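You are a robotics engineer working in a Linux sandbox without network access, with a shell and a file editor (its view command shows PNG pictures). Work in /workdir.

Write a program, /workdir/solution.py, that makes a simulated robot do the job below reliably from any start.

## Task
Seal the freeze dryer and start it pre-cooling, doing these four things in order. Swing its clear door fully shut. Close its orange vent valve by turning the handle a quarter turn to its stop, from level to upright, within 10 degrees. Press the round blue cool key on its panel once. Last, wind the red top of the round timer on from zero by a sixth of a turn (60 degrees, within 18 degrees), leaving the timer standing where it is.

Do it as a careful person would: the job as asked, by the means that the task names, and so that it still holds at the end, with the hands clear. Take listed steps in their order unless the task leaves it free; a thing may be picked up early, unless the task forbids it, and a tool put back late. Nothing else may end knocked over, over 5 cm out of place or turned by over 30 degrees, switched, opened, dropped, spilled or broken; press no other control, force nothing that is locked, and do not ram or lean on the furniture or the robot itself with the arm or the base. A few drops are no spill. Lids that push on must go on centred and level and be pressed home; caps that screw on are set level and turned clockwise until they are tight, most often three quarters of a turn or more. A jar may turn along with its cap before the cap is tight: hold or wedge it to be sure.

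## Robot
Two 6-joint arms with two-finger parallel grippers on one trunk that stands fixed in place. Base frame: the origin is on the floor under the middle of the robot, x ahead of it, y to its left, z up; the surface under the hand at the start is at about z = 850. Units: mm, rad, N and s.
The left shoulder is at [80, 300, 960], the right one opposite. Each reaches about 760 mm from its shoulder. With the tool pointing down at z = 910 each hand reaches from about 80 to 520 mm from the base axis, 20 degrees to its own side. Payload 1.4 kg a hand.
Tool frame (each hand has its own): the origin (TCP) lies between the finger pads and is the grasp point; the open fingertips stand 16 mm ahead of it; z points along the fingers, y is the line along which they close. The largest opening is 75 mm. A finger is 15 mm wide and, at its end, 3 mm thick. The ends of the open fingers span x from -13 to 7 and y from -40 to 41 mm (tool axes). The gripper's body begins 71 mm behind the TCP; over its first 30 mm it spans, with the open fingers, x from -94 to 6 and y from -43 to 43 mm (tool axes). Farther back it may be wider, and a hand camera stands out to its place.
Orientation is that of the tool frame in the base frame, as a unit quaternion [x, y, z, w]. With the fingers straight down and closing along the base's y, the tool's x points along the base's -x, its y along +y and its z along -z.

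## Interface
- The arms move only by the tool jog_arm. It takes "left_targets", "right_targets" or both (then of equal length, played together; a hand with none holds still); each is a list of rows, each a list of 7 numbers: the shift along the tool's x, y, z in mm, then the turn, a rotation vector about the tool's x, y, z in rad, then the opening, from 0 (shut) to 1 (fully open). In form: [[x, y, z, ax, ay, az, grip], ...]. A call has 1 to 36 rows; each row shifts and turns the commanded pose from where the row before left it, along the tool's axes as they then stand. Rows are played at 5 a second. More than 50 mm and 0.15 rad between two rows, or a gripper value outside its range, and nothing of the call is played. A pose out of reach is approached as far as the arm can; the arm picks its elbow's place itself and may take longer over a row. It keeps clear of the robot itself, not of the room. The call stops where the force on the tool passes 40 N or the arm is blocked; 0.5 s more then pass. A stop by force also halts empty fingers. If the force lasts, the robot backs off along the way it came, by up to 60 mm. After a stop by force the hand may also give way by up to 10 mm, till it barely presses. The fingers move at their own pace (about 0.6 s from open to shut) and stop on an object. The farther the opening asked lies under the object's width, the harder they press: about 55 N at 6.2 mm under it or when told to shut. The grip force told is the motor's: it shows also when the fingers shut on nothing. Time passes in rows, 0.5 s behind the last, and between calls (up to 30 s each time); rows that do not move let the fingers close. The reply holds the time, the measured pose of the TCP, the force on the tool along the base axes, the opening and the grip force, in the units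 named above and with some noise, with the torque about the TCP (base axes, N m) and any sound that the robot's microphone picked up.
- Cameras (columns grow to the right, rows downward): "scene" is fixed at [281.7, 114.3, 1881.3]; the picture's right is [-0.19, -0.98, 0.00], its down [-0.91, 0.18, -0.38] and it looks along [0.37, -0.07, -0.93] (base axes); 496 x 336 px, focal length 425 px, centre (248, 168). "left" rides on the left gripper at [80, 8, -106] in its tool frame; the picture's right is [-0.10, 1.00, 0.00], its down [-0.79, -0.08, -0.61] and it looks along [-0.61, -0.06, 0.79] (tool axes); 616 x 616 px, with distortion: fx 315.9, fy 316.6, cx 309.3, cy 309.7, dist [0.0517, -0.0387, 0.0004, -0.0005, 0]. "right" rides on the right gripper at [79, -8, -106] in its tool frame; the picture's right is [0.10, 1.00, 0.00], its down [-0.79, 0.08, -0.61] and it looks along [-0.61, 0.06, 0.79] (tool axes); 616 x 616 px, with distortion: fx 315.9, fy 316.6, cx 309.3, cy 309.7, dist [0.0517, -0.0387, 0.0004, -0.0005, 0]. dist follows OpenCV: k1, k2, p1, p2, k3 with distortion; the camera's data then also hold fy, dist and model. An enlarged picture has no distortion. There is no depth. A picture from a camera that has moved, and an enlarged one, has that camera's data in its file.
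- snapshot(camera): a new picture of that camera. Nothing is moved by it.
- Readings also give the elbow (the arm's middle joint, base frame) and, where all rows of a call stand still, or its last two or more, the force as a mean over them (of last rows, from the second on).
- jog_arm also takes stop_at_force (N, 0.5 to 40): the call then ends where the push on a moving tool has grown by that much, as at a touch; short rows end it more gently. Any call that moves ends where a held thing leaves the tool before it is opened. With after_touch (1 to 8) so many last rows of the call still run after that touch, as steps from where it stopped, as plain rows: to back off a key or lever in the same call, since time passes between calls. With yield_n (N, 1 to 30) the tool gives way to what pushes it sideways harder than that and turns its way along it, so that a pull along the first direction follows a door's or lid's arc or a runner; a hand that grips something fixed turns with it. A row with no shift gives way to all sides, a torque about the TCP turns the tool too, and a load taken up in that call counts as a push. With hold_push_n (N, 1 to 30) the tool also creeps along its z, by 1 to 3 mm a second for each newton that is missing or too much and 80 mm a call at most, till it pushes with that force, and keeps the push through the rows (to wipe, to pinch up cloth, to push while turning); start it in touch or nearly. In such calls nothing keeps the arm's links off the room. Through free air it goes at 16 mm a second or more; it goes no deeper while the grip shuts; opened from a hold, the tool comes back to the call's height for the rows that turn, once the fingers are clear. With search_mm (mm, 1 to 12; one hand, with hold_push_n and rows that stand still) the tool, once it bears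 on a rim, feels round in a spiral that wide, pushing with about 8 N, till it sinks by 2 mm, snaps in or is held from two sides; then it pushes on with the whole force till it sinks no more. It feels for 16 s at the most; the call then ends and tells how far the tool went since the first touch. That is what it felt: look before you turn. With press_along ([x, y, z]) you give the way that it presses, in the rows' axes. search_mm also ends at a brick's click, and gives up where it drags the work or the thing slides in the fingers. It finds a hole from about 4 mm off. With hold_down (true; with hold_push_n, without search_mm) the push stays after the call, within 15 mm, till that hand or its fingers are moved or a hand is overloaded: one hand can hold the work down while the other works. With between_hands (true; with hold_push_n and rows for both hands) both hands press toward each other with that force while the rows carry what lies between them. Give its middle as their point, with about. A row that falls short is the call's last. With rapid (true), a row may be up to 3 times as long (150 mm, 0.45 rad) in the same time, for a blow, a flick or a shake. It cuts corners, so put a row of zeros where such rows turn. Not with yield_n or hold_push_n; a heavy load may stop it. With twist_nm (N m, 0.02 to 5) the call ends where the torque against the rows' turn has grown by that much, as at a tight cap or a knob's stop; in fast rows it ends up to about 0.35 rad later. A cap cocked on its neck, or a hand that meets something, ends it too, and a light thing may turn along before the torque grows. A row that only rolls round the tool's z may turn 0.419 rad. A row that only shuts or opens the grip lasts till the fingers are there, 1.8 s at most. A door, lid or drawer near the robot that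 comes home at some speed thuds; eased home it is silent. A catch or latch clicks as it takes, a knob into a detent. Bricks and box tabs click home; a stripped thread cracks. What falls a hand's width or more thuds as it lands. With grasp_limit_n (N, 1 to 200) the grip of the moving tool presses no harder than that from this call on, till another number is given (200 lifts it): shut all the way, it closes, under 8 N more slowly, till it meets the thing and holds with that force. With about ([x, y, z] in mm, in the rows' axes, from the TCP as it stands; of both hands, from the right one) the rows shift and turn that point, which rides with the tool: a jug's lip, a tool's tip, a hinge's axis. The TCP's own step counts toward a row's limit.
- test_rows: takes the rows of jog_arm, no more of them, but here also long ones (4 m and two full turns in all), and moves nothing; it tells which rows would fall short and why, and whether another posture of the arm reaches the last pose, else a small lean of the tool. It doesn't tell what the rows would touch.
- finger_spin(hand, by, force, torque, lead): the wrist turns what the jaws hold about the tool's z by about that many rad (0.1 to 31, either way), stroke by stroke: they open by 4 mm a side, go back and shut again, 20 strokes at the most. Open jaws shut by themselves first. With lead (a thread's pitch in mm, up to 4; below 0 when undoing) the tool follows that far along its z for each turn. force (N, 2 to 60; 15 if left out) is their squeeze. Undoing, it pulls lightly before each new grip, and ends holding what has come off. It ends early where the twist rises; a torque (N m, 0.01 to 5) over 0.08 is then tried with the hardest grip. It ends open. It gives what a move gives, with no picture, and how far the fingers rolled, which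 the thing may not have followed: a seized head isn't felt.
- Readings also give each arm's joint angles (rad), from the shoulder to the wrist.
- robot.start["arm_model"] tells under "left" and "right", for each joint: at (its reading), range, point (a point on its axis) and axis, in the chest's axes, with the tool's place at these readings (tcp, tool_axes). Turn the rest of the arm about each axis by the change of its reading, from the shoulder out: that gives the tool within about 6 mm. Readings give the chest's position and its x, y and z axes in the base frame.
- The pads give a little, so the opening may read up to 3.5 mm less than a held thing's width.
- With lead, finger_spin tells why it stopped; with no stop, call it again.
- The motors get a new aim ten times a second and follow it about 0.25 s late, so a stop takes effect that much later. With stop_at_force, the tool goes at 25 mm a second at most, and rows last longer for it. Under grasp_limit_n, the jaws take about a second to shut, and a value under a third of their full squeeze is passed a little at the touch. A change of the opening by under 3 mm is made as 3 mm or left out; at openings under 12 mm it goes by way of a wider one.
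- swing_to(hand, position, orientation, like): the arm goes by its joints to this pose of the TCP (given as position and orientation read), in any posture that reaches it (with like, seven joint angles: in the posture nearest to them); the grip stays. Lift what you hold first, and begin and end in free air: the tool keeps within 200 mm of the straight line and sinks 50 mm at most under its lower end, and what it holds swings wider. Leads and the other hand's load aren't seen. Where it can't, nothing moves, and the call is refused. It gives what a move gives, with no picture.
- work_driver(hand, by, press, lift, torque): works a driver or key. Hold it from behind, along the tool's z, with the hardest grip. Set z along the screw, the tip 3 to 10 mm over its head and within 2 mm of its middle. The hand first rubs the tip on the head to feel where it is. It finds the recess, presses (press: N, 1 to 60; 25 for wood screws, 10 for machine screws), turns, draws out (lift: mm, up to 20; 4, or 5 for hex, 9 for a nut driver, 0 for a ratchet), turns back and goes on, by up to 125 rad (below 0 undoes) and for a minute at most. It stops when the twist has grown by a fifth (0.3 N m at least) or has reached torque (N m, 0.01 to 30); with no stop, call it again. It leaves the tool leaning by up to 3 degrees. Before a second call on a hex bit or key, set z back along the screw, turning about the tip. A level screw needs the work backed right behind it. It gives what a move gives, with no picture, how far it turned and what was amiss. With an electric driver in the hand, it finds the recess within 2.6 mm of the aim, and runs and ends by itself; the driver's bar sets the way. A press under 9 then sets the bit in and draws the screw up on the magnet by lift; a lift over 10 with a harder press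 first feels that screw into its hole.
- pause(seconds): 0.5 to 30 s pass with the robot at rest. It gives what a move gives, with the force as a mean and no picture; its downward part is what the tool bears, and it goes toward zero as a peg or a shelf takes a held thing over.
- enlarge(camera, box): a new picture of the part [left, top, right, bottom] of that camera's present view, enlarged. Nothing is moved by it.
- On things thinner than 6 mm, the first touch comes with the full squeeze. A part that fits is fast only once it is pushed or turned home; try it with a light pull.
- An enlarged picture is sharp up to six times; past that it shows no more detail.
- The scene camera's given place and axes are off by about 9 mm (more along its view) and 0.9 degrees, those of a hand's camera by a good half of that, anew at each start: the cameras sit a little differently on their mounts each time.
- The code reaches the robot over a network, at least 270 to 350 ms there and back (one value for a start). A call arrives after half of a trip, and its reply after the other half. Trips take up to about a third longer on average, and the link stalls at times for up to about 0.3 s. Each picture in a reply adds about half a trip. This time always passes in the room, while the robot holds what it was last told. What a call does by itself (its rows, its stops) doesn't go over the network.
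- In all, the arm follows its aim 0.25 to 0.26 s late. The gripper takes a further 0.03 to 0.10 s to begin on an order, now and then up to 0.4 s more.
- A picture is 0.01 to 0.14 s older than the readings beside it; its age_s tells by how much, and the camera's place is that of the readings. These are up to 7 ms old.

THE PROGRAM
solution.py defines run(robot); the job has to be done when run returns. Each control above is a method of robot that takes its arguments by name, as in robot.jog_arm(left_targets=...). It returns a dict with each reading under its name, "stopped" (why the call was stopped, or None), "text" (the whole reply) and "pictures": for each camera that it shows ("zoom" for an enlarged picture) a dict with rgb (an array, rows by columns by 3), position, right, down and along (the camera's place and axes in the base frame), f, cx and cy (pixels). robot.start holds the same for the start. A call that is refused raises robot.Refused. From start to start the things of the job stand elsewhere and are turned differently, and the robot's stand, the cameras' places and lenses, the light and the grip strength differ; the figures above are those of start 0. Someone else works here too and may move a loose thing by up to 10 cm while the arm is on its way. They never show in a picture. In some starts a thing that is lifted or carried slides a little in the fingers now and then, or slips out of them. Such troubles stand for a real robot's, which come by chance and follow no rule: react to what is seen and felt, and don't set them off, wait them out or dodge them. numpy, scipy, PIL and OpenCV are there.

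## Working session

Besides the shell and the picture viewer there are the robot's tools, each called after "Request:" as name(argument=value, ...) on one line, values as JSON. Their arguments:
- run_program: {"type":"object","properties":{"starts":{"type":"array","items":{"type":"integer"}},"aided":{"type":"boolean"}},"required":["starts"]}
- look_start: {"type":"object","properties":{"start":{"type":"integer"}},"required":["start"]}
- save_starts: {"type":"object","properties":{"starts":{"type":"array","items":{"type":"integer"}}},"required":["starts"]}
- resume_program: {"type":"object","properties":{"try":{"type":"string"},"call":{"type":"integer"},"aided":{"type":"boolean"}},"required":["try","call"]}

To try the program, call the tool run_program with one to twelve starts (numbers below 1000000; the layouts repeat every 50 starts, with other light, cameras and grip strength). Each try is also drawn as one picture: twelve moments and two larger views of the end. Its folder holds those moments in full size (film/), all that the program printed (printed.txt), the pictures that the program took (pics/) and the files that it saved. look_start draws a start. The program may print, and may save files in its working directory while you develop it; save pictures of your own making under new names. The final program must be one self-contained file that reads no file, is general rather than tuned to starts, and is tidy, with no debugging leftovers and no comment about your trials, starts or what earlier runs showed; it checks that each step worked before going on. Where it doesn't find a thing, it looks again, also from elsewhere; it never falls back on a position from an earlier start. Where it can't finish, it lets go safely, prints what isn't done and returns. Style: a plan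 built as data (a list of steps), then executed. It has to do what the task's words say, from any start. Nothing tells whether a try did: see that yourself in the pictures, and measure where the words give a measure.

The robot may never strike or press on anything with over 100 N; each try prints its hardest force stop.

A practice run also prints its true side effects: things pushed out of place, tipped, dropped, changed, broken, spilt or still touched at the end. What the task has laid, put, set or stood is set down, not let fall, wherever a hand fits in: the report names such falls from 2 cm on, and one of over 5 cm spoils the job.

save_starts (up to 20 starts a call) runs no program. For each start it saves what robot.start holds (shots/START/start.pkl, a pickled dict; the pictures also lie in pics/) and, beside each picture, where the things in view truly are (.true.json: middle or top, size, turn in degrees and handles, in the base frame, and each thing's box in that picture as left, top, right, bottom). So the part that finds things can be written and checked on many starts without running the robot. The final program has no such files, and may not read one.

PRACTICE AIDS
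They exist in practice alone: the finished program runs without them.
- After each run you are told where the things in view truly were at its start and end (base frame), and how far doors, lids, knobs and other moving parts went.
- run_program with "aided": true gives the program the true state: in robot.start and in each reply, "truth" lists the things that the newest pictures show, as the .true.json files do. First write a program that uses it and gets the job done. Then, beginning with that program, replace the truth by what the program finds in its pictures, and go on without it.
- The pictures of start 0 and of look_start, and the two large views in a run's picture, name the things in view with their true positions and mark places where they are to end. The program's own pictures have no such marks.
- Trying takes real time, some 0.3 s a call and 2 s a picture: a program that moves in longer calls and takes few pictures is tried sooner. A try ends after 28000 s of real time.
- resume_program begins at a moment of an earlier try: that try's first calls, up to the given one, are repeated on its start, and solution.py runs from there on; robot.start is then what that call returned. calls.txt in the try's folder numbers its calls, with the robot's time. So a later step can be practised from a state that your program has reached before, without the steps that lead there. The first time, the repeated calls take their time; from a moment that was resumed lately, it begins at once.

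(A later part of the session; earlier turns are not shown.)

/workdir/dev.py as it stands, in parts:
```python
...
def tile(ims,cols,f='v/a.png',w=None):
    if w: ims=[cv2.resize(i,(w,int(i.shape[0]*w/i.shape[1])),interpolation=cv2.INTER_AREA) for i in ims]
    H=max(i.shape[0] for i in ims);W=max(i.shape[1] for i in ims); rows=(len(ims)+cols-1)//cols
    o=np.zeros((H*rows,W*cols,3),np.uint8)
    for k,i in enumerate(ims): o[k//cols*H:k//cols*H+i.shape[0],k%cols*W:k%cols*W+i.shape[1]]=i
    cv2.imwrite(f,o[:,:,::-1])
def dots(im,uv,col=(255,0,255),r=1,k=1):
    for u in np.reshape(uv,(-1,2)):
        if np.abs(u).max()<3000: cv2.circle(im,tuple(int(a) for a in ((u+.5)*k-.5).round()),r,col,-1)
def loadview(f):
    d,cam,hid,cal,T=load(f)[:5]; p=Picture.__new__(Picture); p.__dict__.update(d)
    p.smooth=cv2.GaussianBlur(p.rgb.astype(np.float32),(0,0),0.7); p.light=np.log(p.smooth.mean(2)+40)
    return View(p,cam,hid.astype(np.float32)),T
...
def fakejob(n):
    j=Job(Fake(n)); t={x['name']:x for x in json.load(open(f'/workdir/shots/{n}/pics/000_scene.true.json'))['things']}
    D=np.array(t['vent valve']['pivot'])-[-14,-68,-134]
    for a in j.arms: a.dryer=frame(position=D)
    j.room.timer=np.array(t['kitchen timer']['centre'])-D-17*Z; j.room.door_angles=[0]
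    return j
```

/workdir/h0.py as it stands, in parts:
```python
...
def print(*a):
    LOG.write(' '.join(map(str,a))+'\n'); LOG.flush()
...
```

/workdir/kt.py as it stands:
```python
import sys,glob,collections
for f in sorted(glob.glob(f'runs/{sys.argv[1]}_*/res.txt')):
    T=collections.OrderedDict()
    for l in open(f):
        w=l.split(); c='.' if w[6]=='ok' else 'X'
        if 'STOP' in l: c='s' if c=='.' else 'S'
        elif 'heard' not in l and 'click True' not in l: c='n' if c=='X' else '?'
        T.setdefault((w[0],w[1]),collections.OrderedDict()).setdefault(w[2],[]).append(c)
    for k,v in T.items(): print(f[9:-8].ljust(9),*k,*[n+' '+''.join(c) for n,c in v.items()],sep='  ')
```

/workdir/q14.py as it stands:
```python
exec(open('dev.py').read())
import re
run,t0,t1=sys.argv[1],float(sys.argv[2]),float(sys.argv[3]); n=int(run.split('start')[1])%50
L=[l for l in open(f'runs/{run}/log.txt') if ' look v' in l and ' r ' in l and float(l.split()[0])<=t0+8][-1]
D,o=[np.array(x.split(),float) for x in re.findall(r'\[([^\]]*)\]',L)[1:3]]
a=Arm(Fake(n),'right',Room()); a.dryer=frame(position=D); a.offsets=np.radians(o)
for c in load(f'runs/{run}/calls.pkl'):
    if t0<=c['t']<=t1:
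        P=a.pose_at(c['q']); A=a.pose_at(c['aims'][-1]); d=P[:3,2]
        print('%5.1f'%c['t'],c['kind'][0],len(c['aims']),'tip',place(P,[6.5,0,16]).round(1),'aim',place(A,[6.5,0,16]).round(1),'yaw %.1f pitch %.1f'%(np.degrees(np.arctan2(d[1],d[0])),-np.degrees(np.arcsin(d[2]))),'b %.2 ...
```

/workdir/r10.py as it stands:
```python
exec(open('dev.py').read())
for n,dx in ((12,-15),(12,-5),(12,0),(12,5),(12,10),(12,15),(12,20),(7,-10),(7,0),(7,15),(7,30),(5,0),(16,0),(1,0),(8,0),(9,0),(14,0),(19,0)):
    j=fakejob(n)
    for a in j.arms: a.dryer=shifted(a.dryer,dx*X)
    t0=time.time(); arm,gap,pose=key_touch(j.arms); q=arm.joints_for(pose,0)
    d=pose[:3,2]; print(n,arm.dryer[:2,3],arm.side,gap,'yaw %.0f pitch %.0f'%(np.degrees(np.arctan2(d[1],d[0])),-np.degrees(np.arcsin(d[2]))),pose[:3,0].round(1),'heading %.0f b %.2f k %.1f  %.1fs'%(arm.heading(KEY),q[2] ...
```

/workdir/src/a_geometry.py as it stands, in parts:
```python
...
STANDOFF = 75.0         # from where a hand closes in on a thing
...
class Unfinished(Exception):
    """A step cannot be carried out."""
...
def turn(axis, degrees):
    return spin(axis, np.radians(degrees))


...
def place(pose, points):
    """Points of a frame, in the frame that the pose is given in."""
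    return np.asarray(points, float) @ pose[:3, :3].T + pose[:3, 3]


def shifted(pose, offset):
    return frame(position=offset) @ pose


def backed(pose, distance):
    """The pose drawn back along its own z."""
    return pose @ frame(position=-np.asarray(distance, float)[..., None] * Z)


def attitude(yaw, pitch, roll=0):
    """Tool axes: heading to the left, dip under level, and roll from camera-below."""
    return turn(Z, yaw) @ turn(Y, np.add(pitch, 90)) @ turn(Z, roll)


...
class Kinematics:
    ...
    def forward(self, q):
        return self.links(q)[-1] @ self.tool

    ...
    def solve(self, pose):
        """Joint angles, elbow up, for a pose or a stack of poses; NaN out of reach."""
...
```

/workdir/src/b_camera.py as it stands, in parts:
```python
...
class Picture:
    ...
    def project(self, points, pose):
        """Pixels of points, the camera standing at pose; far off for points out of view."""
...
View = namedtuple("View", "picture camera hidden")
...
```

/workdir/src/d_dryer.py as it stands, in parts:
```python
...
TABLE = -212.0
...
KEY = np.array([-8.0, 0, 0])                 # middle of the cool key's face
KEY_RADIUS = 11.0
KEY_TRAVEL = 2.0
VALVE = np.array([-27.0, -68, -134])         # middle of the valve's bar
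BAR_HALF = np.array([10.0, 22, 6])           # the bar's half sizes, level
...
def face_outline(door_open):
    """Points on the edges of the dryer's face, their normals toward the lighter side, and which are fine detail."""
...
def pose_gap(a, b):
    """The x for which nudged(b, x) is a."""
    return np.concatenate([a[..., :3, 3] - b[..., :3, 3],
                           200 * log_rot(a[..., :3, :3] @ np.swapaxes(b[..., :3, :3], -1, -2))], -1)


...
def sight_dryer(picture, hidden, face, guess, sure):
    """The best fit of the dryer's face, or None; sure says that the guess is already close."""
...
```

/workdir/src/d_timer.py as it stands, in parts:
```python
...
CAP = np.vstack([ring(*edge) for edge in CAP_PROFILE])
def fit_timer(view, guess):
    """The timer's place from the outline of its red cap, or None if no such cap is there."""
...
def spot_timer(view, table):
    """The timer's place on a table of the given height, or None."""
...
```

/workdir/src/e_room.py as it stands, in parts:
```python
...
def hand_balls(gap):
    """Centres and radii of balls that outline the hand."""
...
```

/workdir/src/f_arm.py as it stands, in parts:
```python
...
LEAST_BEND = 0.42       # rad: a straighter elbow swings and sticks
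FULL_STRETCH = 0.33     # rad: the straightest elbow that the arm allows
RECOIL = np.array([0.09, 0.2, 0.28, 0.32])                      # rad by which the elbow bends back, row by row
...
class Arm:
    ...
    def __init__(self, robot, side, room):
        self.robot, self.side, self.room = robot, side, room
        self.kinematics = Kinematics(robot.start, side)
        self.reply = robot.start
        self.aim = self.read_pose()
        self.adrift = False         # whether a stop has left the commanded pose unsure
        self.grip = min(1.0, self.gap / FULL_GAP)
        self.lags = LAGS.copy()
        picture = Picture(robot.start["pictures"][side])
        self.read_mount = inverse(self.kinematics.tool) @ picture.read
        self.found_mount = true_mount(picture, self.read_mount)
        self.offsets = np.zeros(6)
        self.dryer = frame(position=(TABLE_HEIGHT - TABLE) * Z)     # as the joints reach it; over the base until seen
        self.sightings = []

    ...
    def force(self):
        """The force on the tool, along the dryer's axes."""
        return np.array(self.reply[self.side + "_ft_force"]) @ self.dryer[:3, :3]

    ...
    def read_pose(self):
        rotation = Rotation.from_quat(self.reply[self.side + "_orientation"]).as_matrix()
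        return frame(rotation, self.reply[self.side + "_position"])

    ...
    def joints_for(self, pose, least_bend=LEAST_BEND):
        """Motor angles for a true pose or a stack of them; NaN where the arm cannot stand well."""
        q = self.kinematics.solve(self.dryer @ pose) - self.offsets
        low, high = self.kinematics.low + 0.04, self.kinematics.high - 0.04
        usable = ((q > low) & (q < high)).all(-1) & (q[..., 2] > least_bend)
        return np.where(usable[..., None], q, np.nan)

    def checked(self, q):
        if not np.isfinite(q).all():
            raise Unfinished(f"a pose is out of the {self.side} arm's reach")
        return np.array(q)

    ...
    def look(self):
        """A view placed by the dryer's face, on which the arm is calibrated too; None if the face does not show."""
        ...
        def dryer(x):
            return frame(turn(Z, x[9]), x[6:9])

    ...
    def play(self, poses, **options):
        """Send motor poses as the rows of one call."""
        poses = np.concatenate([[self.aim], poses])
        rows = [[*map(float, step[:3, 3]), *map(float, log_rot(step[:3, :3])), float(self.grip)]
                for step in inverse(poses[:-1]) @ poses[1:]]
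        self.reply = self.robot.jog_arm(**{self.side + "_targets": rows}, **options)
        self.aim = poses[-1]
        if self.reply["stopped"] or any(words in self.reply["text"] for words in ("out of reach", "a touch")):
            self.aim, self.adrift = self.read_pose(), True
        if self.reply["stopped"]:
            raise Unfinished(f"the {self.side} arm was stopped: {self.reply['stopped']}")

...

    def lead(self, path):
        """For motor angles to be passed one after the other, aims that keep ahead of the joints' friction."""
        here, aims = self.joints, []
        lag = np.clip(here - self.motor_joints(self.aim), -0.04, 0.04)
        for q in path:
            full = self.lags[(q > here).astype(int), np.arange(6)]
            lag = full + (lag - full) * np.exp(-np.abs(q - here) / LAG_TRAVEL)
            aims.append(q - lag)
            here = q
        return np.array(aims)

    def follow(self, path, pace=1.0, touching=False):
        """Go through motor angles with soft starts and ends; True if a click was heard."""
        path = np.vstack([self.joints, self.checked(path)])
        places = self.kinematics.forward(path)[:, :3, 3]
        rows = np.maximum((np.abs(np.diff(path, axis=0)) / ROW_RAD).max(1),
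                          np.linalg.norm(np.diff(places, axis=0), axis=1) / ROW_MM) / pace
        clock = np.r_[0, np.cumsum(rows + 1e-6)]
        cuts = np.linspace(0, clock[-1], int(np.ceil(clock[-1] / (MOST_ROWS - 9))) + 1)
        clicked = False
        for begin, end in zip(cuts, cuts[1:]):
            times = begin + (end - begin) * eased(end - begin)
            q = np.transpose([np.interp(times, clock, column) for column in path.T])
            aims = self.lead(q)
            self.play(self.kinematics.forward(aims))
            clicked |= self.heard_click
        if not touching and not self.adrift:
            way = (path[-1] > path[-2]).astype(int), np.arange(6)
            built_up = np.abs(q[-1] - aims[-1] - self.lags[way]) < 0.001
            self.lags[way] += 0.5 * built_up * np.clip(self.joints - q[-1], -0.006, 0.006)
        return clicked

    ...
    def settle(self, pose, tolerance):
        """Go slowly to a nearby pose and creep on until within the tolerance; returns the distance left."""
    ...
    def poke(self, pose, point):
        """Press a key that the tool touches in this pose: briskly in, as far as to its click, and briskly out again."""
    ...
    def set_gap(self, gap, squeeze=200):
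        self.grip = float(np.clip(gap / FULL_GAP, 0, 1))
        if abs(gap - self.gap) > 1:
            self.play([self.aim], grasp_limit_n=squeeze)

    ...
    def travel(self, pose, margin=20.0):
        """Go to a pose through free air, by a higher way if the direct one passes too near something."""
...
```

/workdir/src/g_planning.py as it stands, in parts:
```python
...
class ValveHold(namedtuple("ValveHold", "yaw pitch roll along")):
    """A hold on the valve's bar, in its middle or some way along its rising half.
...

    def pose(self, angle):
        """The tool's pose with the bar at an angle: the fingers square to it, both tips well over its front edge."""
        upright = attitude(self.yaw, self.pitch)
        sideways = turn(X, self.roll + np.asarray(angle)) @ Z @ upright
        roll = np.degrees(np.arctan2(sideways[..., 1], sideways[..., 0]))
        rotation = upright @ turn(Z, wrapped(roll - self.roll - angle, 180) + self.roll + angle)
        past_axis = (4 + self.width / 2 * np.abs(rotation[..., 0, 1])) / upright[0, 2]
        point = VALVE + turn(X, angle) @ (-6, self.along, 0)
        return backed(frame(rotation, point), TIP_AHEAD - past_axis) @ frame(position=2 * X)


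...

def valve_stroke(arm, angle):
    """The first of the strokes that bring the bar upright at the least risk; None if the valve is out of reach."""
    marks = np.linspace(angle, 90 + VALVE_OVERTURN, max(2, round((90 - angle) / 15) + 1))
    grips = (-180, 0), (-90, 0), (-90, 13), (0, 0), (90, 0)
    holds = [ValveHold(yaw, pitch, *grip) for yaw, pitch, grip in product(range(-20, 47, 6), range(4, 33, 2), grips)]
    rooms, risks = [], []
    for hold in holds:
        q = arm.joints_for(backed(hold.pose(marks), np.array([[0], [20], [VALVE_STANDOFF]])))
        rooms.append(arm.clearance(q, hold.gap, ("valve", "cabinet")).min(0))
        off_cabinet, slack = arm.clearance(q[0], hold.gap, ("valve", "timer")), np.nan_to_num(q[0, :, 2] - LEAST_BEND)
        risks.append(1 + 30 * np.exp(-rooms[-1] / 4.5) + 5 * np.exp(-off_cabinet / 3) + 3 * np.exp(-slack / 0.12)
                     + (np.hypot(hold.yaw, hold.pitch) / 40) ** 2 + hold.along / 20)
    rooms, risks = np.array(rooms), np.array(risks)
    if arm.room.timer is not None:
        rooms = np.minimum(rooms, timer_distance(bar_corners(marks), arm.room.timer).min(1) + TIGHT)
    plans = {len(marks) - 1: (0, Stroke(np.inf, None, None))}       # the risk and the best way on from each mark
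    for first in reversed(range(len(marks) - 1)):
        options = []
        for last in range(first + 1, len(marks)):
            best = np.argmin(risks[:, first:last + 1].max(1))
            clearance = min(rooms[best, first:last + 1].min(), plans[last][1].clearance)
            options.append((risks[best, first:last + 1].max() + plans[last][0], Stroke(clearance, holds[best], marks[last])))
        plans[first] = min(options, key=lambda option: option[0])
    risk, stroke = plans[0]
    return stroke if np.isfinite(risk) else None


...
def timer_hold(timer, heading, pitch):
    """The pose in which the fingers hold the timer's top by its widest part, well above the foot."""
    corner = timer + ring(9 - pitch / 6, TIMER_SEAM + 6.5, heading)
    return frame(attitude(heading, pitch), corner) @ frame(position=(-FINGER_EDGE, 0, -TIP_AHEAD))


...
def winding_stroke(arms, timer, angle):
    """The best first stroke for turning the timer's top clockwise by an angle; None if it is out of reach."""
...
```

View /workdir/v/a.png

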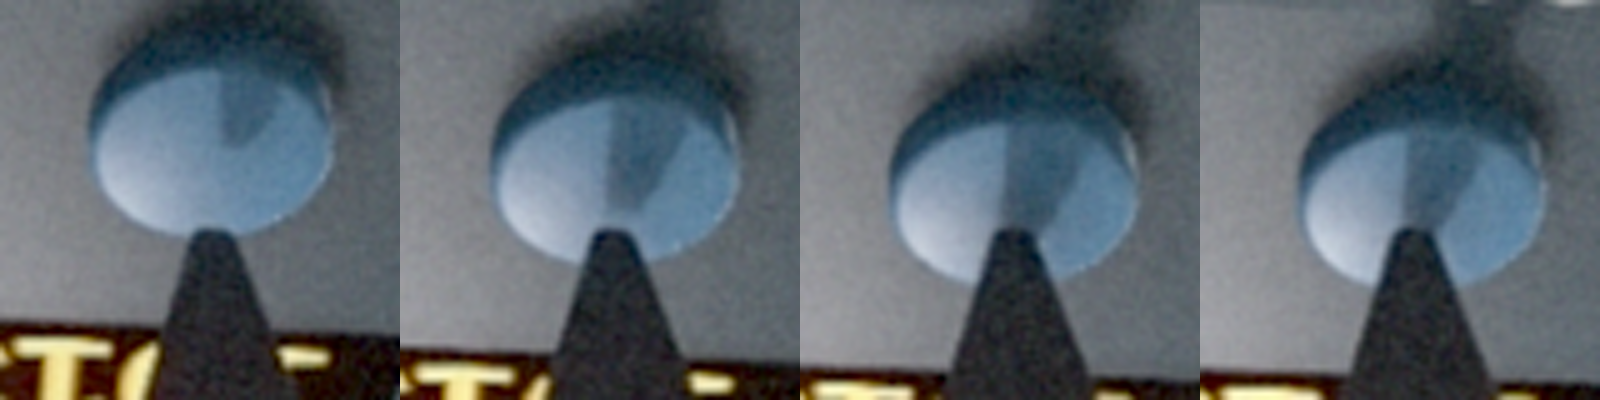

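```bash
cd /workdir && f=runs/031_start11/solution.py; sed -n '/def poke/,/def set_gap/p;/^def key_touch/,/^def timer_hold/p;/^RECOIL/p' $f; sed -n '/^def lit/,$p' $f | tail -22; python3 kt.py 031 | cut -c1-150
```

```text
RECOIL = np.array([0.11, 0.22, 0.31, 0.36, 0.38])               # rad by which the elbow bends back, row by row
    def poke(self, pose, point):
        """Press on a point that the tool touches in this pose, and spring back in the same call.

        A soft arm gives a quick, firm jab. A stretched one is too stiff for that: it feels its way in, up to a force.
        """
        levers = self.kinematics.levers(self.joints, place(self.dryer, point))
        stiffness = np.linalg.inv(levers.T / STIFFNESS @ levers)[0, 0] / 1000
        soft, deepest = stiffness < 3.5, 4 + 12 / stiffness
        depths = [-11, -9, -6, -2.5, 1, 4.5, deepest - 1, deepest, deepest] if soft else np.r_[-11:-4:2, -3.5, -2, -1:14:0.65]
        way = self.joints_for(shifted(pose, np.outer(depths, X)), FULL_STRETCH)
        way = self.checked(way[:max(1, np.isfinite(way).all(1).sum())])
        line = self.joints_for(shifted(self.pose_at(way[-1]), np.outer(np.arange(0, 80, 0.1), -X)), 0)
        back = line[np.searchsorted(line[:, 2], way[-1, 2] + RECOIL).clip(0, len(line) - 1)]
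        guard = {} if soft else dict(stop_at_force=POKE_FORCE, after_touch=len(back))
        self.play(self.kinematics.forward(self.lead(np.vstack([way, back]))), **guard)
        self.k=stiffness

    def set_gap(self, gap, squeeze=200):
def key_touch(arms):
    """The squarest way to touch the cool key with reach to spare: by the shut tips or, for more reach, by one open tip."""
    yaw, pitch, roll, aside = np.array(list(product(range(-45, 46, 3), range(-27, 0, 3), (0, -90, 90), (4, 8)))).T
    rotations, depths, options = attitude(yaw, pitch, roll), np.r_[-4:9:0.5, 9:20:2], []
    for arm, gap in product(arms, (0, FULL_GAP)):
        corners = np.vstack(finger_section(TIP_AHEAD, gap)) @ np.swapaxes(rotations, 1, 2)
        foremost = corners[np.arange(len(corners)), np.argmax(corners[..., 0], 1)]
        poses = frame(rotations, KEY + np.outer(aside, unit(arm.shoulder * (0, 1, 1))) - foremost)
        q = arm.joints_for(shifted(poses, depths[:, None, None] * X), FULL_STRETCH)
        reach = np.where(np.isfinite(q).all(-1), depths[:, None], -np.inf).max(0)
        merits = (4 * np.minimum(reach, 9) + reach / 2 - np.hypot(yaw, pitch) / 5 - aside - 4 * (gap > 0)
                  - 2 * (roll != 0) + 3 * (arm.side == "right"))
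        options += [(merit, KeyTouch(arm, gap, pose)) for merit, pose in zip(merits, poses) if np.isfinite(merit)]
    for _, touch in sorted(options, key=lambda option: -option[0]):
        q = touch.arm.joints_for(shifted(touch.pose, np.outer((4, 20, 40, STANDOFF), -X)), FULL_STRETCH)
        if touch.arm.clearance(q, touch.gap, ("cabinet",)).min() > 15:
            return touch
    raise Unfinished("the cool key is out of reach")


def timer_hold(timer, heading, pitch):
    ok = (sample(view.hidden, pixels) == 0).all(0)
    on = (glow > 60).sum(0) >= 2
    edge = np.r_[0:22, 95:115]
    return bool((on & ok)[edge].sum() > 3) if ok[edge].sum()>10 else None
def run(robot):
    robot=Spy(robot); job=Job(robot); rng=np.random.default_rng(1)
    carry_out(job,PLAN[0]); carry_out(job,PLAN[1]); state_=False; res=[]
    job.read_panel(valve_angle)
    arm,gap,pose=key_touch(job.arms); job.use(arm); arm.set_gap(gap)
    for distance, move in ((STANDOFF, arm.travel), (35, arm.glide)):
        move(shifted(pose, -distance * X)); arm.look()
    for k in range(NP):
        off=rng.uniform(-1,1,3)*(1,1.5,1.5); p=shifted(pose,off); txt=''
        try:
            arm.settle(shifted(p,-12*X),2.5)
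            arm.poke(p,KEY); txt+=' '+' '.join(l[:20] for l in arm.reply['text'].split('\n') if 'touch' in l or 'heard' in l)
        except Unfinished as e: txt='STOP '+str(e)[26:50]
        arm.glide(shifted(pose,-45*X),0.7); arm.anchor()
        now=lit(arm.snapshot()); TR['n']=min(TR['n'],12)
        res.append(f"{arm.side[0]} {arm.joints_for(pose,0)[2]:.2f} gap{gap:.0f}_D{arm.dryer[0,3]:.0f}_k{getattr(arm,'k',0):.0f} {off[0]:.1f} was {int(state_)} {'ok' if now!=state_ else 'BAD'} {txt}")
        state_=now; open('res.txt','w').write('\n'.join(res)+'\n')
NP=20
start11    r  0.79  gap0_D787_k6 ....................
start13    r  0.63  gap75_D804_k8 .........  gap75_D804_k9 ...........
start2     r  1.10  gap0_D750_k2 XX..X...............
start3     r  0.85  gap0_D760_k2 XXX....X...XXX...XX.
start4     r  0.78  gap0_D761_k2 .XX.XX.XX.X...X..X..
start50    l  0.53  gap75_D784_k13 nnSnnSnSnnSnS  gap75_D784_k14 nnSnnSn
start57    r  0.94  gap0_D741_k2 X.X.......X....X.X..
start6     r  0.87  gap0_D752_k2 XX.....X.X....X.....
start61    r  0.83  gap0_D788_k6 ..................  gap0_D788_k7 ..
start62    r  0.64  gap0_D801_k8 ...X.......XS...  gap0_D801_k7 .X..
start63    r  0.62  gap75_D806_k9 ......X........  gap75_D806_k10 .  gap75_D806_k8 ....
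start67    r  0.66  gap75_D808_k15 ..........  gap75_D808_k16 ......s.  gap75_D808_k14 ..
```

```bash
cd /workdir && grep -n -E "^ *[0-9]+.*(16[5-9]|17[0-9])\.[0-9]" runs/033_start11/calls.txt | cut -c1-260 | head -12; python3 q14.py 033_start11 163 200
```

```text
61:61 167.1 s jog_arm
62:62 168.6 s jog_arm
63:63 170.1 s jog_arm
64:64 172.4 s jog_arm
65:65 175.9 s jog_arm
66:66 177.8 s pause
67:67 178.1 s snapshot
164.8 f 21 tip [-20.1  -0.6  -0.4] aim [-18.5  -0.3  -8.4] yaw 2.6 pitch -15.2 b 0.82 F [-9. -4. -1.] stops so far: 1, the hardest at 40 N
167.1 p 7 tip [-2.6 -0.5 -6.6] aim [-0.4 -0.2 -8.5] yaw 2.8 pitch -14.6 b 0.56 F [-12.  -6.  -2.] stops so far: 1, the hardest at 40 N
168.6 p 2 tip [-0.4  0.8 -0.6] aim [ 1.8  0.1 -8.6] yaw 2.8 pitch -15.3 b 0.47 F [-13.  -5.   1.] stops so far: 1, the hardest at 40 N
170.1 p 2 tip [  4.6  -0.5 -28.9] aim [ 4.4 -0.7 -8.6] yaw 3.2 pitch -12.1 b 0.43 F [-31. -15.  -3.] stops so far: 1, the hardest at 40 N
172.4 p 4 tip [-15.9   0.3 -66.5] aim [-18.3  -0.1 -17. ] yaw 3.3 pitch -7.7 b 0.83 F [16.  7. -3.] stops so far: 1, the hardest at 40 N
175.9 f 13 tip [-52.2   1.6 -26.5] aim [-55.9  -0.6  10. ] yaw 2.9 pitch -11.7 b 1.14 F [ 7.  4. -2.] stops so far: 1, the hardest at 40 N
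183.4 f 21 tip [-20.5   0.5 -27.7] aim [-18.4   0.   -9. ] yaw 2.8 pitch -11.7 b 0.85 F [-9. -4.  1.] stops so far: 1, the hardest at 40 N
185.7 p 7 tip [ -1.6   0.3 -32.2] aim [-0.  -0.8 -4.7] yaw 3.0 pitch -11.8 b 0.59 F [-13.  -6.  -0.] stops so far: 1, the hardest at 40 N
187.0 p 2 tip [ -0.    0.7 -24. ] aim [ 2.4 -0.9 -4.6] yaw 3.0 pitch -12.5 b 0.53 F [-14.  -6.  -0.] stops so far: 1, the hardest at 40 N
188.3 p 2 tip [  2.4  -0.3 -28.6] aim [ 4.9 -1.5 -4.7] yaw 3.1 pitch -11.9 b 0.49 F [-13.  -6.   1.] stops so far: 1, the hardest at 40 N
190.0 p 4 tip [-18.8  -0.6 -59.8] aim [-22.2  -1.  -13.9] yaw 3.5 pitch -8.3 b 0.87 F [14.  7.  0.] stops so far: 1, the hardest at 40 N
193.3 f 12 tip [-51.2   0.9 -25.1] aim [-55.8  -1.7  12.7] yaw 2.9 pitch -11.7 b 1.13 F [ 9.  4. -0.] stops so far: 1, the hardest at 40 N
```

```bash
cd /workdir && python3 - <<'E'
import re
p='src/f_arm.py'; s=open(p).read()
a=s.index('    def poke(self'); b=s.index('    def set_gap(self')
s=s[:a]+'''    def poke(self, pose, point):
        """Press a key that the tool touches in this pose: briskly in, as far as to its click, and briskly out again."""
        stiffness = self.stiffness(self.checked(self.joints_for(pose, 0)), point)
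        firm, depths = 1.7 + 17 / stiffness, np.arange(-12, 20, 0.1)
        inward = self.joints_for(shifted(pose, np.outer(depths, X)), FULL_STRETCH)
        inward = self.checked(inward[:max(1, np.isfinite(inward).all(1).sum())])
        strokes = [[-11, -9.5, *np.arange(firm, -8, -4.5)[::-1], firm]]
        strokes += [[firm + more * (1.5 + 5 / stiffness)] * 2 for more in (1, 2, 3)]
        try:
            for stroke in strokes:
                self.play_led(inward[np.searchsorted(depths[:len(inward) - 1], stroke)])
                if self.heard_click or self.force[0] < -30:
                    break
        finally:
            outward = self.joints_for(shifted(self.pose, np.outer(np.arange(2, 80, 0.1), -X)), 0)
            self.play_led(outward[np.searchsorted(outward[:-1, 2], outward[0, 2] + RECOIL)])

'''+s[b:]
s=s.replace('''        if self.reply["stopped"] or any(words in self.reply["text"] for words in ("out of reach", "a touch")):
            self.aim, self.adrift = self.read_pose(), True
''','''        self.adrift |= not (self.kinematics.solve(poses)[:, 2] > LEAST_BEND).all()
        if self.reply["stopped"] or "out of reach" in self.reply["text"]:
            self.aim, self.adrift = self.read_pose(), True
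''')
s=s.replace('''    def lead(self, path):
        """For motor angles to be passed one after the other, aims that keep ahead of the joints' friction."""''','''    def play_led(self, path):
        """Go through motor angles, one set a row, by aims that keep ahead of the joints' friction; returns the last aim."""''')
s=s.replace('''            here = q
        return np.array(aims)
''','''            here = q
        self.play(self.kinematics.forward(np.array(aims)))
        return aims[-1]
''')
s=s.replace('''            aims = self.lead(q)
            self.play(self.kinematics.forward(aims))
''','''            aim = self.play_led(q)
''').replace('q[-1] - aims[-1] - self.lags[way]','q[-1] - aim - self.lags[way]')
s=s.replace("FULL_STRETCH = 0.33 ","FULL_STRETCH = 0.36 ").replace("# whether a stop has left the commanded pose unsure","# whether a stop or a full stretch has left the commanded pose unsure")
open(p,'w').write(s)
p='src/d_dryer.py'; s=open(p).read(); s=s.replace("KEY_TRAVEL = 2.0\n",""); open(p,'w').write(s)
p='src/g_planning.py'; s=open(p).read()
s=s.replace("merits = (4 * np.minimum(reach, 9) + reach / 2 -","merits = (3 * np.minimum(reach, 9) + 1.3 * reach -"); open(p,'w').write(s)
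p='src/h_job.py'; s=open(p).read()
s=s.replace('''        for distance, move in ((STANDOFF, arm.travel), (35, arm.glide)):
            move(shifted(pose, -distance * X))
            arm.look()
        try:
            if arm.settle(shifted(pose, -12 * X), 2.5) > 6:
                raise Unfinished("the finger did not get to the key")
            self.pokes += 1
            arm.poke(shifted(pose, (self.pokes - 1) * X), KEY)
''','''        arm.travel(shifted(pose, -STANDOFF * X))
        try:
            for distance in (35, 15, 12):
                arm.look()
                miss = arm.settle(shifted(pose, -distance * X), distance / 5)
            if miss > 6:
                raise Unfinished("the finger did not get to the key")
            self.pokes += 1
            arm.poke(shifted(pose, (self.pokes - 1) * X), KEY)
''')
open(p,'w').write(s)
E
grep -n "lead" src/*.py; python3 r10.py
```

```text
12 [785. -32.] right 0 yaw 9 pitch -12 [ 0.2  0.  -1. ] heading 20 b 0.77 k 5.5  0.3s
12 [795. -32.] right 75.0 yaw -3 pitch -12 [ 0.1  1.  -0. ] heading 20 b 0.78 k 9.3  0.3s
12 [800. -32.] right 75.0 yaw -3 pitch -15 [ 0.1  1.  -0. ] heading 20 b 0.72 k 11.9  0.3s
12 [805. -32.] right 75.0 yaw -3 pitch -12 [ 0.1  1.  -0. ] heading 20 b 0.62 k 12.2  0.3s
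12 [810. -32.] right 75.0 yaw 39 pitch -15 [ 0.6 -0.8 -0. ] heading 20 b 0.60 k 17.0  0.3s
12 [815. -32.] right 75.0 yaw 39 pitch -15 [ 0.6 -0.8 -0. ] heading 20 b 0.48 k 21.1  0.3s
12 [820. -32.] right 75.0 yaw 33 pitch -15 [ 0.5 -0.8 -0. ] heading 20 b nan k nan  0.3s
7 [740. -32.] right 0 yaw 9 pitch -12 [ 0.2  0.  -1. ] heading 22 b 1.20 k 3.4  0.3s
7 [750. -32.] right 0 yaw 9 pitch -9 [ 0.2  0.  -1. ] heading 21 b 1.09 k 3.4  0.3s
7 [765. -32.] right 0 yaw 6 pitch -12 [ 0.2  0.  -1. ] heading 21 b 0.96 k 3.5  0.3s
7 [780. -32.] right 0 yaw 3 pitch -18 [ 0.3  0.  -1. ] heading 21 b 0.77 k 3.5  0.3s
5 [750.  68.] left 0 yaw -6 pitch -12 [ 0.2 -0.  -1. ] heading -19 b 1.22 k 3.4  0.3s
16 [750. -82.] right 0 yaw 6 pitch -12 [ 0.2  0.  -1. ] heading 18 b 1.26 k 3.6  0.3s
1 [750. -32.] right 0 yaw 9 pitch -9 [ 0.2  0.  -1. ] heading 21 b 1.09 k 3.4  0.3s
8 [750. -32.] right 0 yaw 9 pitch -9 [ 0.2  0.  -1. ] heading 21 b 1.09 k 3.4  0.3s
9 [750.  18.] right 0 yaw 9 pitch -15 [ 0.3  0.  -1. ] heading 25 b 0.90 k 3.4  0.3s
14 [750. -32.] right 0 yaw 9 pitch -9 [ 0.2  0.  -1. ] heading 21 b 1.09 k 3.4  0.3s
19 [750. -32.] right 0 yaw 9 pitch -9 [ 0.2  0.  -1. ] heading 21 b 1.09 k 3.4  0.3s
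```

```bash
cd /workdir && python3 - <<'E'
p='src/g_planning.py'; s=open(p).read()
s=s.replace('''    def pose(self, angle):
        """The tool's pose with the bar''','''    def askew(self, angle):
        """The angle between the fingers' pads and the sides of the bar that they hold."""
        return np.degrees(np.abs(np.arcsin(turn(X, self.roll + np.asarray(angle)) @ Y @ attitude(self.yaw, self.pitch) @ Z)))

    def pose(self, angle):
        """The tool's pose with the bar''')
s=s.replace('''def valve_stroke(arm, angle):
    """The first of the strokes that bring the bar upright at the least risk; None if the valve is out of reach."""''','''def valve_stroke(arm, angle, failed=()):
    """The first of the strokes that bring the bar upright at the least risk; None if the valve is out of reach."""''')
s=s.replace('''                     + (np.hypot(hold.yaw, hold.pitch) / 40) ** 2 + hold.along / 20)''','''                     + (np.hypot(hold.yaw, hold.pitch) / 40) ** 2 + (hold.askew(marks) / 22) ** 4 + hold.along / 20
                     + 5 * sum(np.linalg.norm(np.subtract(hold, other)) < 10 for other in failed))''')
open(p,'w').write(s)
E
cat > r11.py <<'E'
exec(open('dev.py').read())
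h=ValveHold(34,20,-90,0); P=h.pose(31); print('check',h.askew(31),np.degrees(np.arccos(abs(P[:3,1]@turn(X,31)@Z)))); h=ValveHold(34,20,0,0); P=h.pose(31); print(h.askew(31),np.degrees(np.arccos(abs(P[:3,1]@turn(X,31)@Y))))
def plan(j):
    S=[valve_stroke(j.right,0)]
    while S[-1] and S[-1].end<90: S.append(valve_stroke(j.right,S[-1].end))
    a=0; o=[]
    for s in S:
        if s: o.append('c%d %s →%d askew %d b%.2f'%(s.clearance,tuple(s.hold),s.end,s.hold.askew(np.array([a,s.end])).max(),j.right.joints_for(s.hold.pose(np.array([a,s.end])),0)[:,2].min())); a=s.end
    return ' | '.join(o)
for a in sys.argv[1:]:
    n,dx,*t=map(int,a.split(',')); j=fakejob(n); j.right.dryer[0,3]+=dx
    if t: j.room.timer[:2]+=t
    print(a,j.room.timer[:2],plan(j))
E
python3 r11.py 13,5 13,-10 13,5,0,-18 13,5,-18,0 0,31 11,-13 12,2 17,8 10,0 7,0 3,0 15,0,-18,0
```

```text
check 34.31936711427928 35.893918360712696
15.918028863769793 19.394658351256652
13,5 [-143. -117.] c4 (-2, 18, 0, 0) →32 askew 11 b0.53 | c4 (-2, 22, 0, 0) →80 askew 21 b0.44 | c10 (-8, 12, -90, 13) →96 askew 9 b0.54
13,-10 [-143. -117.] c8 (-8, 20, 0, 0) →64 askew 21 b0.49 | c8 (-2, 22, -180, 0) →96 askew 21 b0.45
13,5,0,-18 [-143. -135.] c10 (-2, 18, 0, 0) →64 askew 16 b0.53 | c10 (4, 20, -180, 0) →96 askew 20 b0.50
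13,5,-18,0 [-161. -117.] c7 (4, 18, -90, 0) →16 askew 18 b0.66 | c7 (-2, 20, 0, 0) →64 askew 18 b0.47 | c7 (10, 22, -180, 0) →96 askew 22 b0.57
0,31 [-143.   51.] c17 (16, 8, -90, 0) →32 askew 15 b0.72 | c17 (10, 14, 0, 0) →96 askew 14 b0.51
11,-13 [-109.   43.] c17 (4, 18, 0, 0) →96 askew 18 b0.89
12,2 [-258.  -14.] c17 (10, 18, -90, 0) →96 askew 18 b0.77
17,8 [-218. -182.] c17 (4, 18, 0, 0) →96 askew 18 b0.58
10,0 [-150.  -94.] c10 (4, 32, -90, 13) →96 askew 31 b0.72
7,0 [-199. -125.] c17 (-8, 18, 0, 0) →80 askew 19 b1.08 | c21 (-2, 14, -180, 0) →96 askew 14 b1.17
3,0 [-189.    2.] c16 (4, 22, -90, 0) →96 askew 21 b1.15
15,0,-18,0 [-68. -88.] c6 (-14, 20, -90, 13) →96 askew 19 b0.70
```

```bash
cd /workdir && cat > r12.py <<'E'
exec(open('dev.py').read())
j=fakejob(15); T=j.room.timer.copy()
for off in ((0,0),(-18,0),(0,-18),(-13,-13),(-30,0),(0,-30)):
    j.room.timer=T+(*off,0); o=[]
    for ang in (0,65,30,15):
        w=winding_stroke(j.arms,j.room.timer,ang); o.append(w and 'c%.1f %s p%d h%d s%d'%(w.clearance,w.arm.side[0],w.pitch,w.heading,w.sweep))
    s=valve_stroke(j.right,0)
    print(off,o,'valve c%.1f'%s.clearance)
j.room.timer=T+(-18,0,0); w=winding_stroke(j.arms,j.room.timer,30); B=hand_balls(75)
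for h in (w.heading,w.heading-w.sweep):
  for back in (0,30,75):
    P=backed(timer_hold(j.room.timer,h,w.pitch),back); pts=place(P,B[:,:3]); d=j.room.distance(pts,('timer',))-B[:,3]; i=d.argmin(); print(h,back,d[i],B[i],pts[i],'b',w.arm.joints_for(P)[2])
E
python3 r12.py; ls -d runs/*start15; tail -32 $(ls -d runs/*start15 | tail -1)/log.txt | cut -c1-170
```

```text
(0, 0) ['c20.7 r p34 h25 s0', 'c15.0 r p30 h36 s21', 'c12.6 r p30 h40 s30', 'c16.7 r p34 h33 s15'] valve c-1.2
(-18, 0) ['c32.3 r p39 h16 s0', 'c21.5 r p39 h32 s32', 'c22.3 r p39 h31 s30', 'c27.3 r p39 h23 s15'] valve c6.8
(0, -18) ['c18.7 r p39 h24 s0', 'c14.8 r p30 h45 s21', 'c12.1 r p30 h49 s30', 'c17.0 r p34 h41 s15'] valve c6.0
(-13, -13) ['c32.1 r p39 h24 s0', 'c21.2 r p34 h41 s32', 'c22.0 r p34 h39 s30', 'c27.1 r p39 h32 s15'] valve c7.9
(-30, 0) ['c39.7 r p39 h16 s0', 'c20.4 r p34 h48 s65', 'c30.2 r p39 h31 s30', 'c35.0 r p39 h23 s15'] valve c13.2
(0, -30) ['c25.1 r p34 h33 s0', 'c14.4 r p30 h49 s32', 'c15.2 r p30 h48 s30', 'c20.2 r p34 h40 s15'] valve c12.2
31.13740598160341 0 25.758033732832512 [-21.77 -37.5    0.     0.  ] [ -41.88 -116.04 -138.96] b 0.9194904425576809
31.13740598160341 30 42.23828473357042 [ -7.  -37.5  16.    0. ] [ -59.15 -126.47 -141.63] b 1.0801470465695742
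31.13740598160341 75 76.69665756414057 [ -7.  -37.5  16.    0. ] [ -89.09 -144.55 -113.31] b 1.2558100589910093
1.1374059816034112 0 22.33027940385156 [-14.38  37.5    8.     0.  ] [ -59.32  -50.32 -149.74] b 0.9194991875786371
1.1374059816034112 30 44.06050796964553 [-7.  37.5 16.   0. ] [ -81.06  -50.75 -141.63] b 1.0801541351722044
1.1374059816034112 75 79.10255294308993 [-7.  37.5 16.   0. ] [-116.03  -51.45 -113.31] b 1.2558158460128221
runs/023_start15
runs/027_start15
  242 winding_stroke (14.6 right 30 44.5 21.7) 
  250 travel r [ -98.7 -161.9 -122.5] F [-4.8  0.5  0. ] gap 74.9 bend 1.28  err [-1.4 -0.8 -0.7  0.6  0.5 -0.9]
  250 spot_timer [ -50.9 -108.6 -209.7] 
  250 spot_timer None 
  266 settle r [ -54.2 -108.5 -155.1] F [11.7  0.8  0.5] gap 74.9 bend 0.95  err [ 1.   0.1 -0.3  0.4 -0.9  0.5]
  268 grip r [ -54.6 -108.8 -157.1] F [ 0.4  0.5 -0.5] gap 60.8 bend 0.96 
  268 index_mark None 
  270 bear r [ -54.7 -108.5 -162.1] F [-2.6 -1.7  9.8] gap 60.8 bend 0.97 
  274 bear r [ -52.5 -105.4 -162.1] F [-1.  -0.2  7.1] gap 60.8 bend 1.20 
  276 bear r [ -52.1 -106.1 -158.3] F [-6.1 -1.8  0.2] gap 60.8 bend 1.20 
  281 back_off r [ -88.4 -121.5 -146.8] F [ 6.5  1.8 -1. ] gap 74.9 bend 1.41 
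  281 spot_timer None 
  281 top_turn 20.0 
  281 index_mark None 
  286 back_off r [-115.8 -132.9 -129.1] F [ 5.7  1.3 -0.6] gap 74.9 bend 1.56 
  286 spot_timer [ 730.4 -134.5  844.3] 
  286 winding_stroke (2.5 right 27 46.6 24.6) 
  286 spot_timer [ 731.2 -135.3  842.5] 
  286 winding_stroke (2.5 right 27 46.6 24.6) 
  286 spot_timer [ 730.7 -134.6  844.2] 
  286 winding_stroke (2.5 right 27 46.6 24.6) 
  286 spot_timer [ 730.1 -134.5  845.7] 
  286 winding_stroke (2.5 right 27 46.6 24.6) 
  286 spot_timer [ 733.3 -136.1  837.8] 
  286 winding_stroke (2.5 right 27 46.6 24.6) 
  286 spot_timer [ 730.7 -134.8  844.1] 
  286 winding_stroke (2.5 right 27 46.6 24.6) 
  286 spot_timer [ 733.8 -136.5  836.5] 
  286 winding_stroke (2.5 right 27 46.6 24.6) 
  286 == wind the timer False (0.0 -0.0 -0.0 15.2 (700.0 -139.0) 175.0)
  292 travel l [-366.1  362.3   14.8] F [-1.1 -1.8 -0.6] gap 74.9 bend 2.27  err [-0.1  1.7 -5.2  1.   1.9  1.4]
  300 travel r [-369.3 -287.8   22.5] F [0.7 0.6 2. ] gap 74.9 bend 2.26  err [-1.3 -1.   2.5 -0.7 -1.7  1.7]
```

```bash
cd /workdir && cat > q16.py <<'E'
exec(open('dev.py').read())
ims=[]
for f in sorted(glob.glob('runs/027_start15/v*.pkl'))[-4:]:
    v,T=loadview(f); D=np.array(T['vent valve']['pivot'])-[-14,-68,-134]; t=np.array(T['kitchen timer']['centre'])-D-17*Z
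    s=spot_timer(v,TABLE); g=fit_timer(v,np.array([-51,-108,-210.])); print(f,'true',t,'spot',s,'fit',g)
    im=v.picture.rgb.copy()
    if g is not None: dots(im,v.picture.project(CAP+g,v.camera))
    ims.append(im)
tile(ims,4,w=480)
E
python3 q16.py
```

```text
runs/027_start15/v15.pkl true [ -51. -110. -212.] spot [ -48.6  -109.02 -210.57] fit [ -49.08 -109.07 -210.29]
runs/027_start15/v16.pkl true [ -51. -110. -212.] spot [ -50.94 -108.56 -209.67] fit [ -50.98 -108.62 -209.65]
runs/027_start15/v17.pkl true [ -51. -110. -212.] spot None fit [ -48.28 -100.4  -209.89]
runs/027_start15/v18.pkl true [ -50. -107. -212.] spot None fit [ -40.1  -101.61 -207.61]
```

View /workdir/v/a.png

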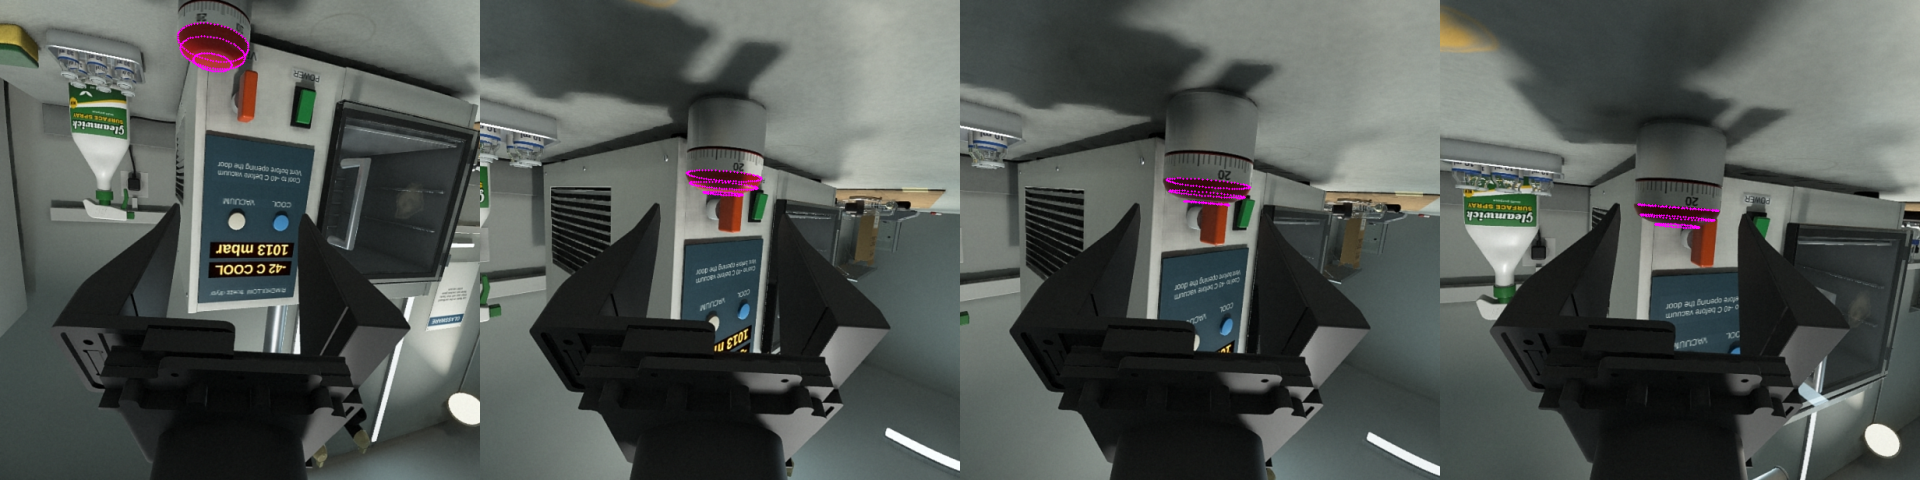

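```bash
cd /workdir && cat > q16.py <<'E'
exec(open('dev.py').read())
ims=[]
for f in sorted(glob.glob('runs/027_start15/v*.pkl'))[-3:]:
    v,T=loadview(f); D=np.array(T['vent valve']['pivot'])-[-14,-68,-134]; t=np.array(T['kitchen timer']['centre'])-D-17*Z
    s=sight_dryer(v.picture,v.hidden,face_outline(False),v.camera,True); g=fit_timer(v,np.array([-51,-108,-210.]))
    print(f,'true',t,'fit',g,'cam',v.camera[:3,3],s and (s.hits,pose_gap(s.camera,v.camera),fit_timer(View(v.picture,s.camera,v.hidden),g)))
    m=v.picture.project(g+45*Z,v.camera).astype(int); k=3
    im=cv2.resize(v.picture.rgb[m[1]-70:m[1]+70,m[0]-100:m[0]+100],None,fx=k,fy=k); dots(im,v.picture.project(CAP+g,v.camera)-(m-(100,70)),(0,255,255),k=k); ims.append(im)
tile(ims,3)
E
python3 q16.py; sed -n '/nudge/,/== close/p' runs/027_start15/log.txt | cut -c1-150 | head -24
```

```text
runs/027_start15/v16.pkl true [ -51. -110. -212.] fit [ -50.98 -108.62 -209.65] cam [-193.09 -266.45 -136.3 ] (72, array([-2.55,  3.84,  2.89, -0.16,  2.06, -2.59]), array([ -51.55, -106.6 , -208.27]))
runs/027_start15/v17.pkl true [ -51. -110. -212.] fit [ -48.28 -100.4  -209.89] cam [-174.16 -242.92 -146.67] None
runs/027_start15/v18.pkl true [ -50. -107. -212.] fit [ -40.1  -101.61 -207.61] cam [-215.51 -182.85 -158.88] None
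   89 timer_nudge [ -0. -30.   0.] 24.3s
   89 winding_stroke (18.6 right 34 25.3 0.0) 
  123 travel r [-109.6 -119.1 -114.9] F [-3.3 -0.1 -1.6] gap 74.9 bend 1.37  err [ 0.2 -0.2 -0.7  1.   0.  -1.2]
  123 spot_timer [ -45.4  -87.1 -210. ] 
  123 spot_timer [ -47.4  -84.8 -210.2] 
  136 settle r [ -53.7  -87.3 -154.5] F [-8.1 -2.3 -0.6] gap 74.9 bend 0.96  err [-0.6  0.2  0.4 -0.9 -0.6  0.6]
  138 grip r [ -53.1  -88.2 -153.8] F [-14.3  -3.9   0. ] gap 60.4 bend 0.95 
  141 settle r [ -52.5 -114.9 -152.7] F [ 8.3  3.6 -0.1] gap 60.4 bend 1.01  err [ 0.6  3.3  1.1  1.5 -1.3  2.7]
  148 back_off r [-109.4 -146.  -115.1] F [ 5.5  2.5 -0.3] gap 74.9 bend 1.38 
  151 travel r [-170.2 -109.8  -19. ] F [4.6 1.3 0.8] gap 74.9 bend 1.65  err [-0.2  0.2  1.   0.3 -0.4  0.1]
  151 look v09 r 195 0.89 moved [ 0.2  0.1 -0.7 -0.2  0.   0.1] D [ 747.4  -28.5 1061.9] [ 0.   0.3 -0.   1.3  0.1  0.8]
  151 valve_angle 1.0 
  151 spot_timer [ 728.3 -137.7  846.7] 
  151 spot_timer [ 728.2 -137.8  846.4] 
  158 travel r [-144.5 -137.4  -45.1] F [-5.  -0.9 -2.2] gap 74.9 bend 1.22  err [-0.1 -0.  -0.4  0.3  0.1 -0.2]
  158 spot_timer [ -46.3 -111.  -213.9] 
  158 valve_stroke (7.7 (-2 14 -90 13) 96.0) 4.0s
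  171 travel r [ -86.9  -55.4 -118.8] F [-4.1 -2.2  3.1] gap 29.3 bend 1.45  err [-0.1 -0.3  1.6  0.1 -0.3  0.1]
  171 look v11 r 83 0.70 moved [ 2.2  0.8  1.5 -0.3 -1.3  0.8] D [ 746.3  -30.8 1064.2] [ 0.  -0.2 -0.1  1.9  0.3  0.8]
  171 spot_timer [ 724.8 -135.3  853.3] 
  176 settle r [ -66.   -56.1 -125.8] F [-5.1 -2.5  0.9] gap 29.3 bend 1.34  err [-1.6 -0.2  0.2 -0.1  0.4 -0.3]
  180 settle r [ -42.9  -56.2 -131.7] F [-6.5 -3.1  0.9] gap 29.3 bend 1.18  err [ 0.3  0.4 -0.4  0.8  0.5 -0.5]
  182 grip r [ -41.8  -55.9 -129.7] F [-5.3 -2.3  2.1] gap 16.7 bend 1.17 
  193 follow r [ -42.7  -70.  -115.1] F [5.3 1.4 0. ] gap 14.8 bend 1.28 
```

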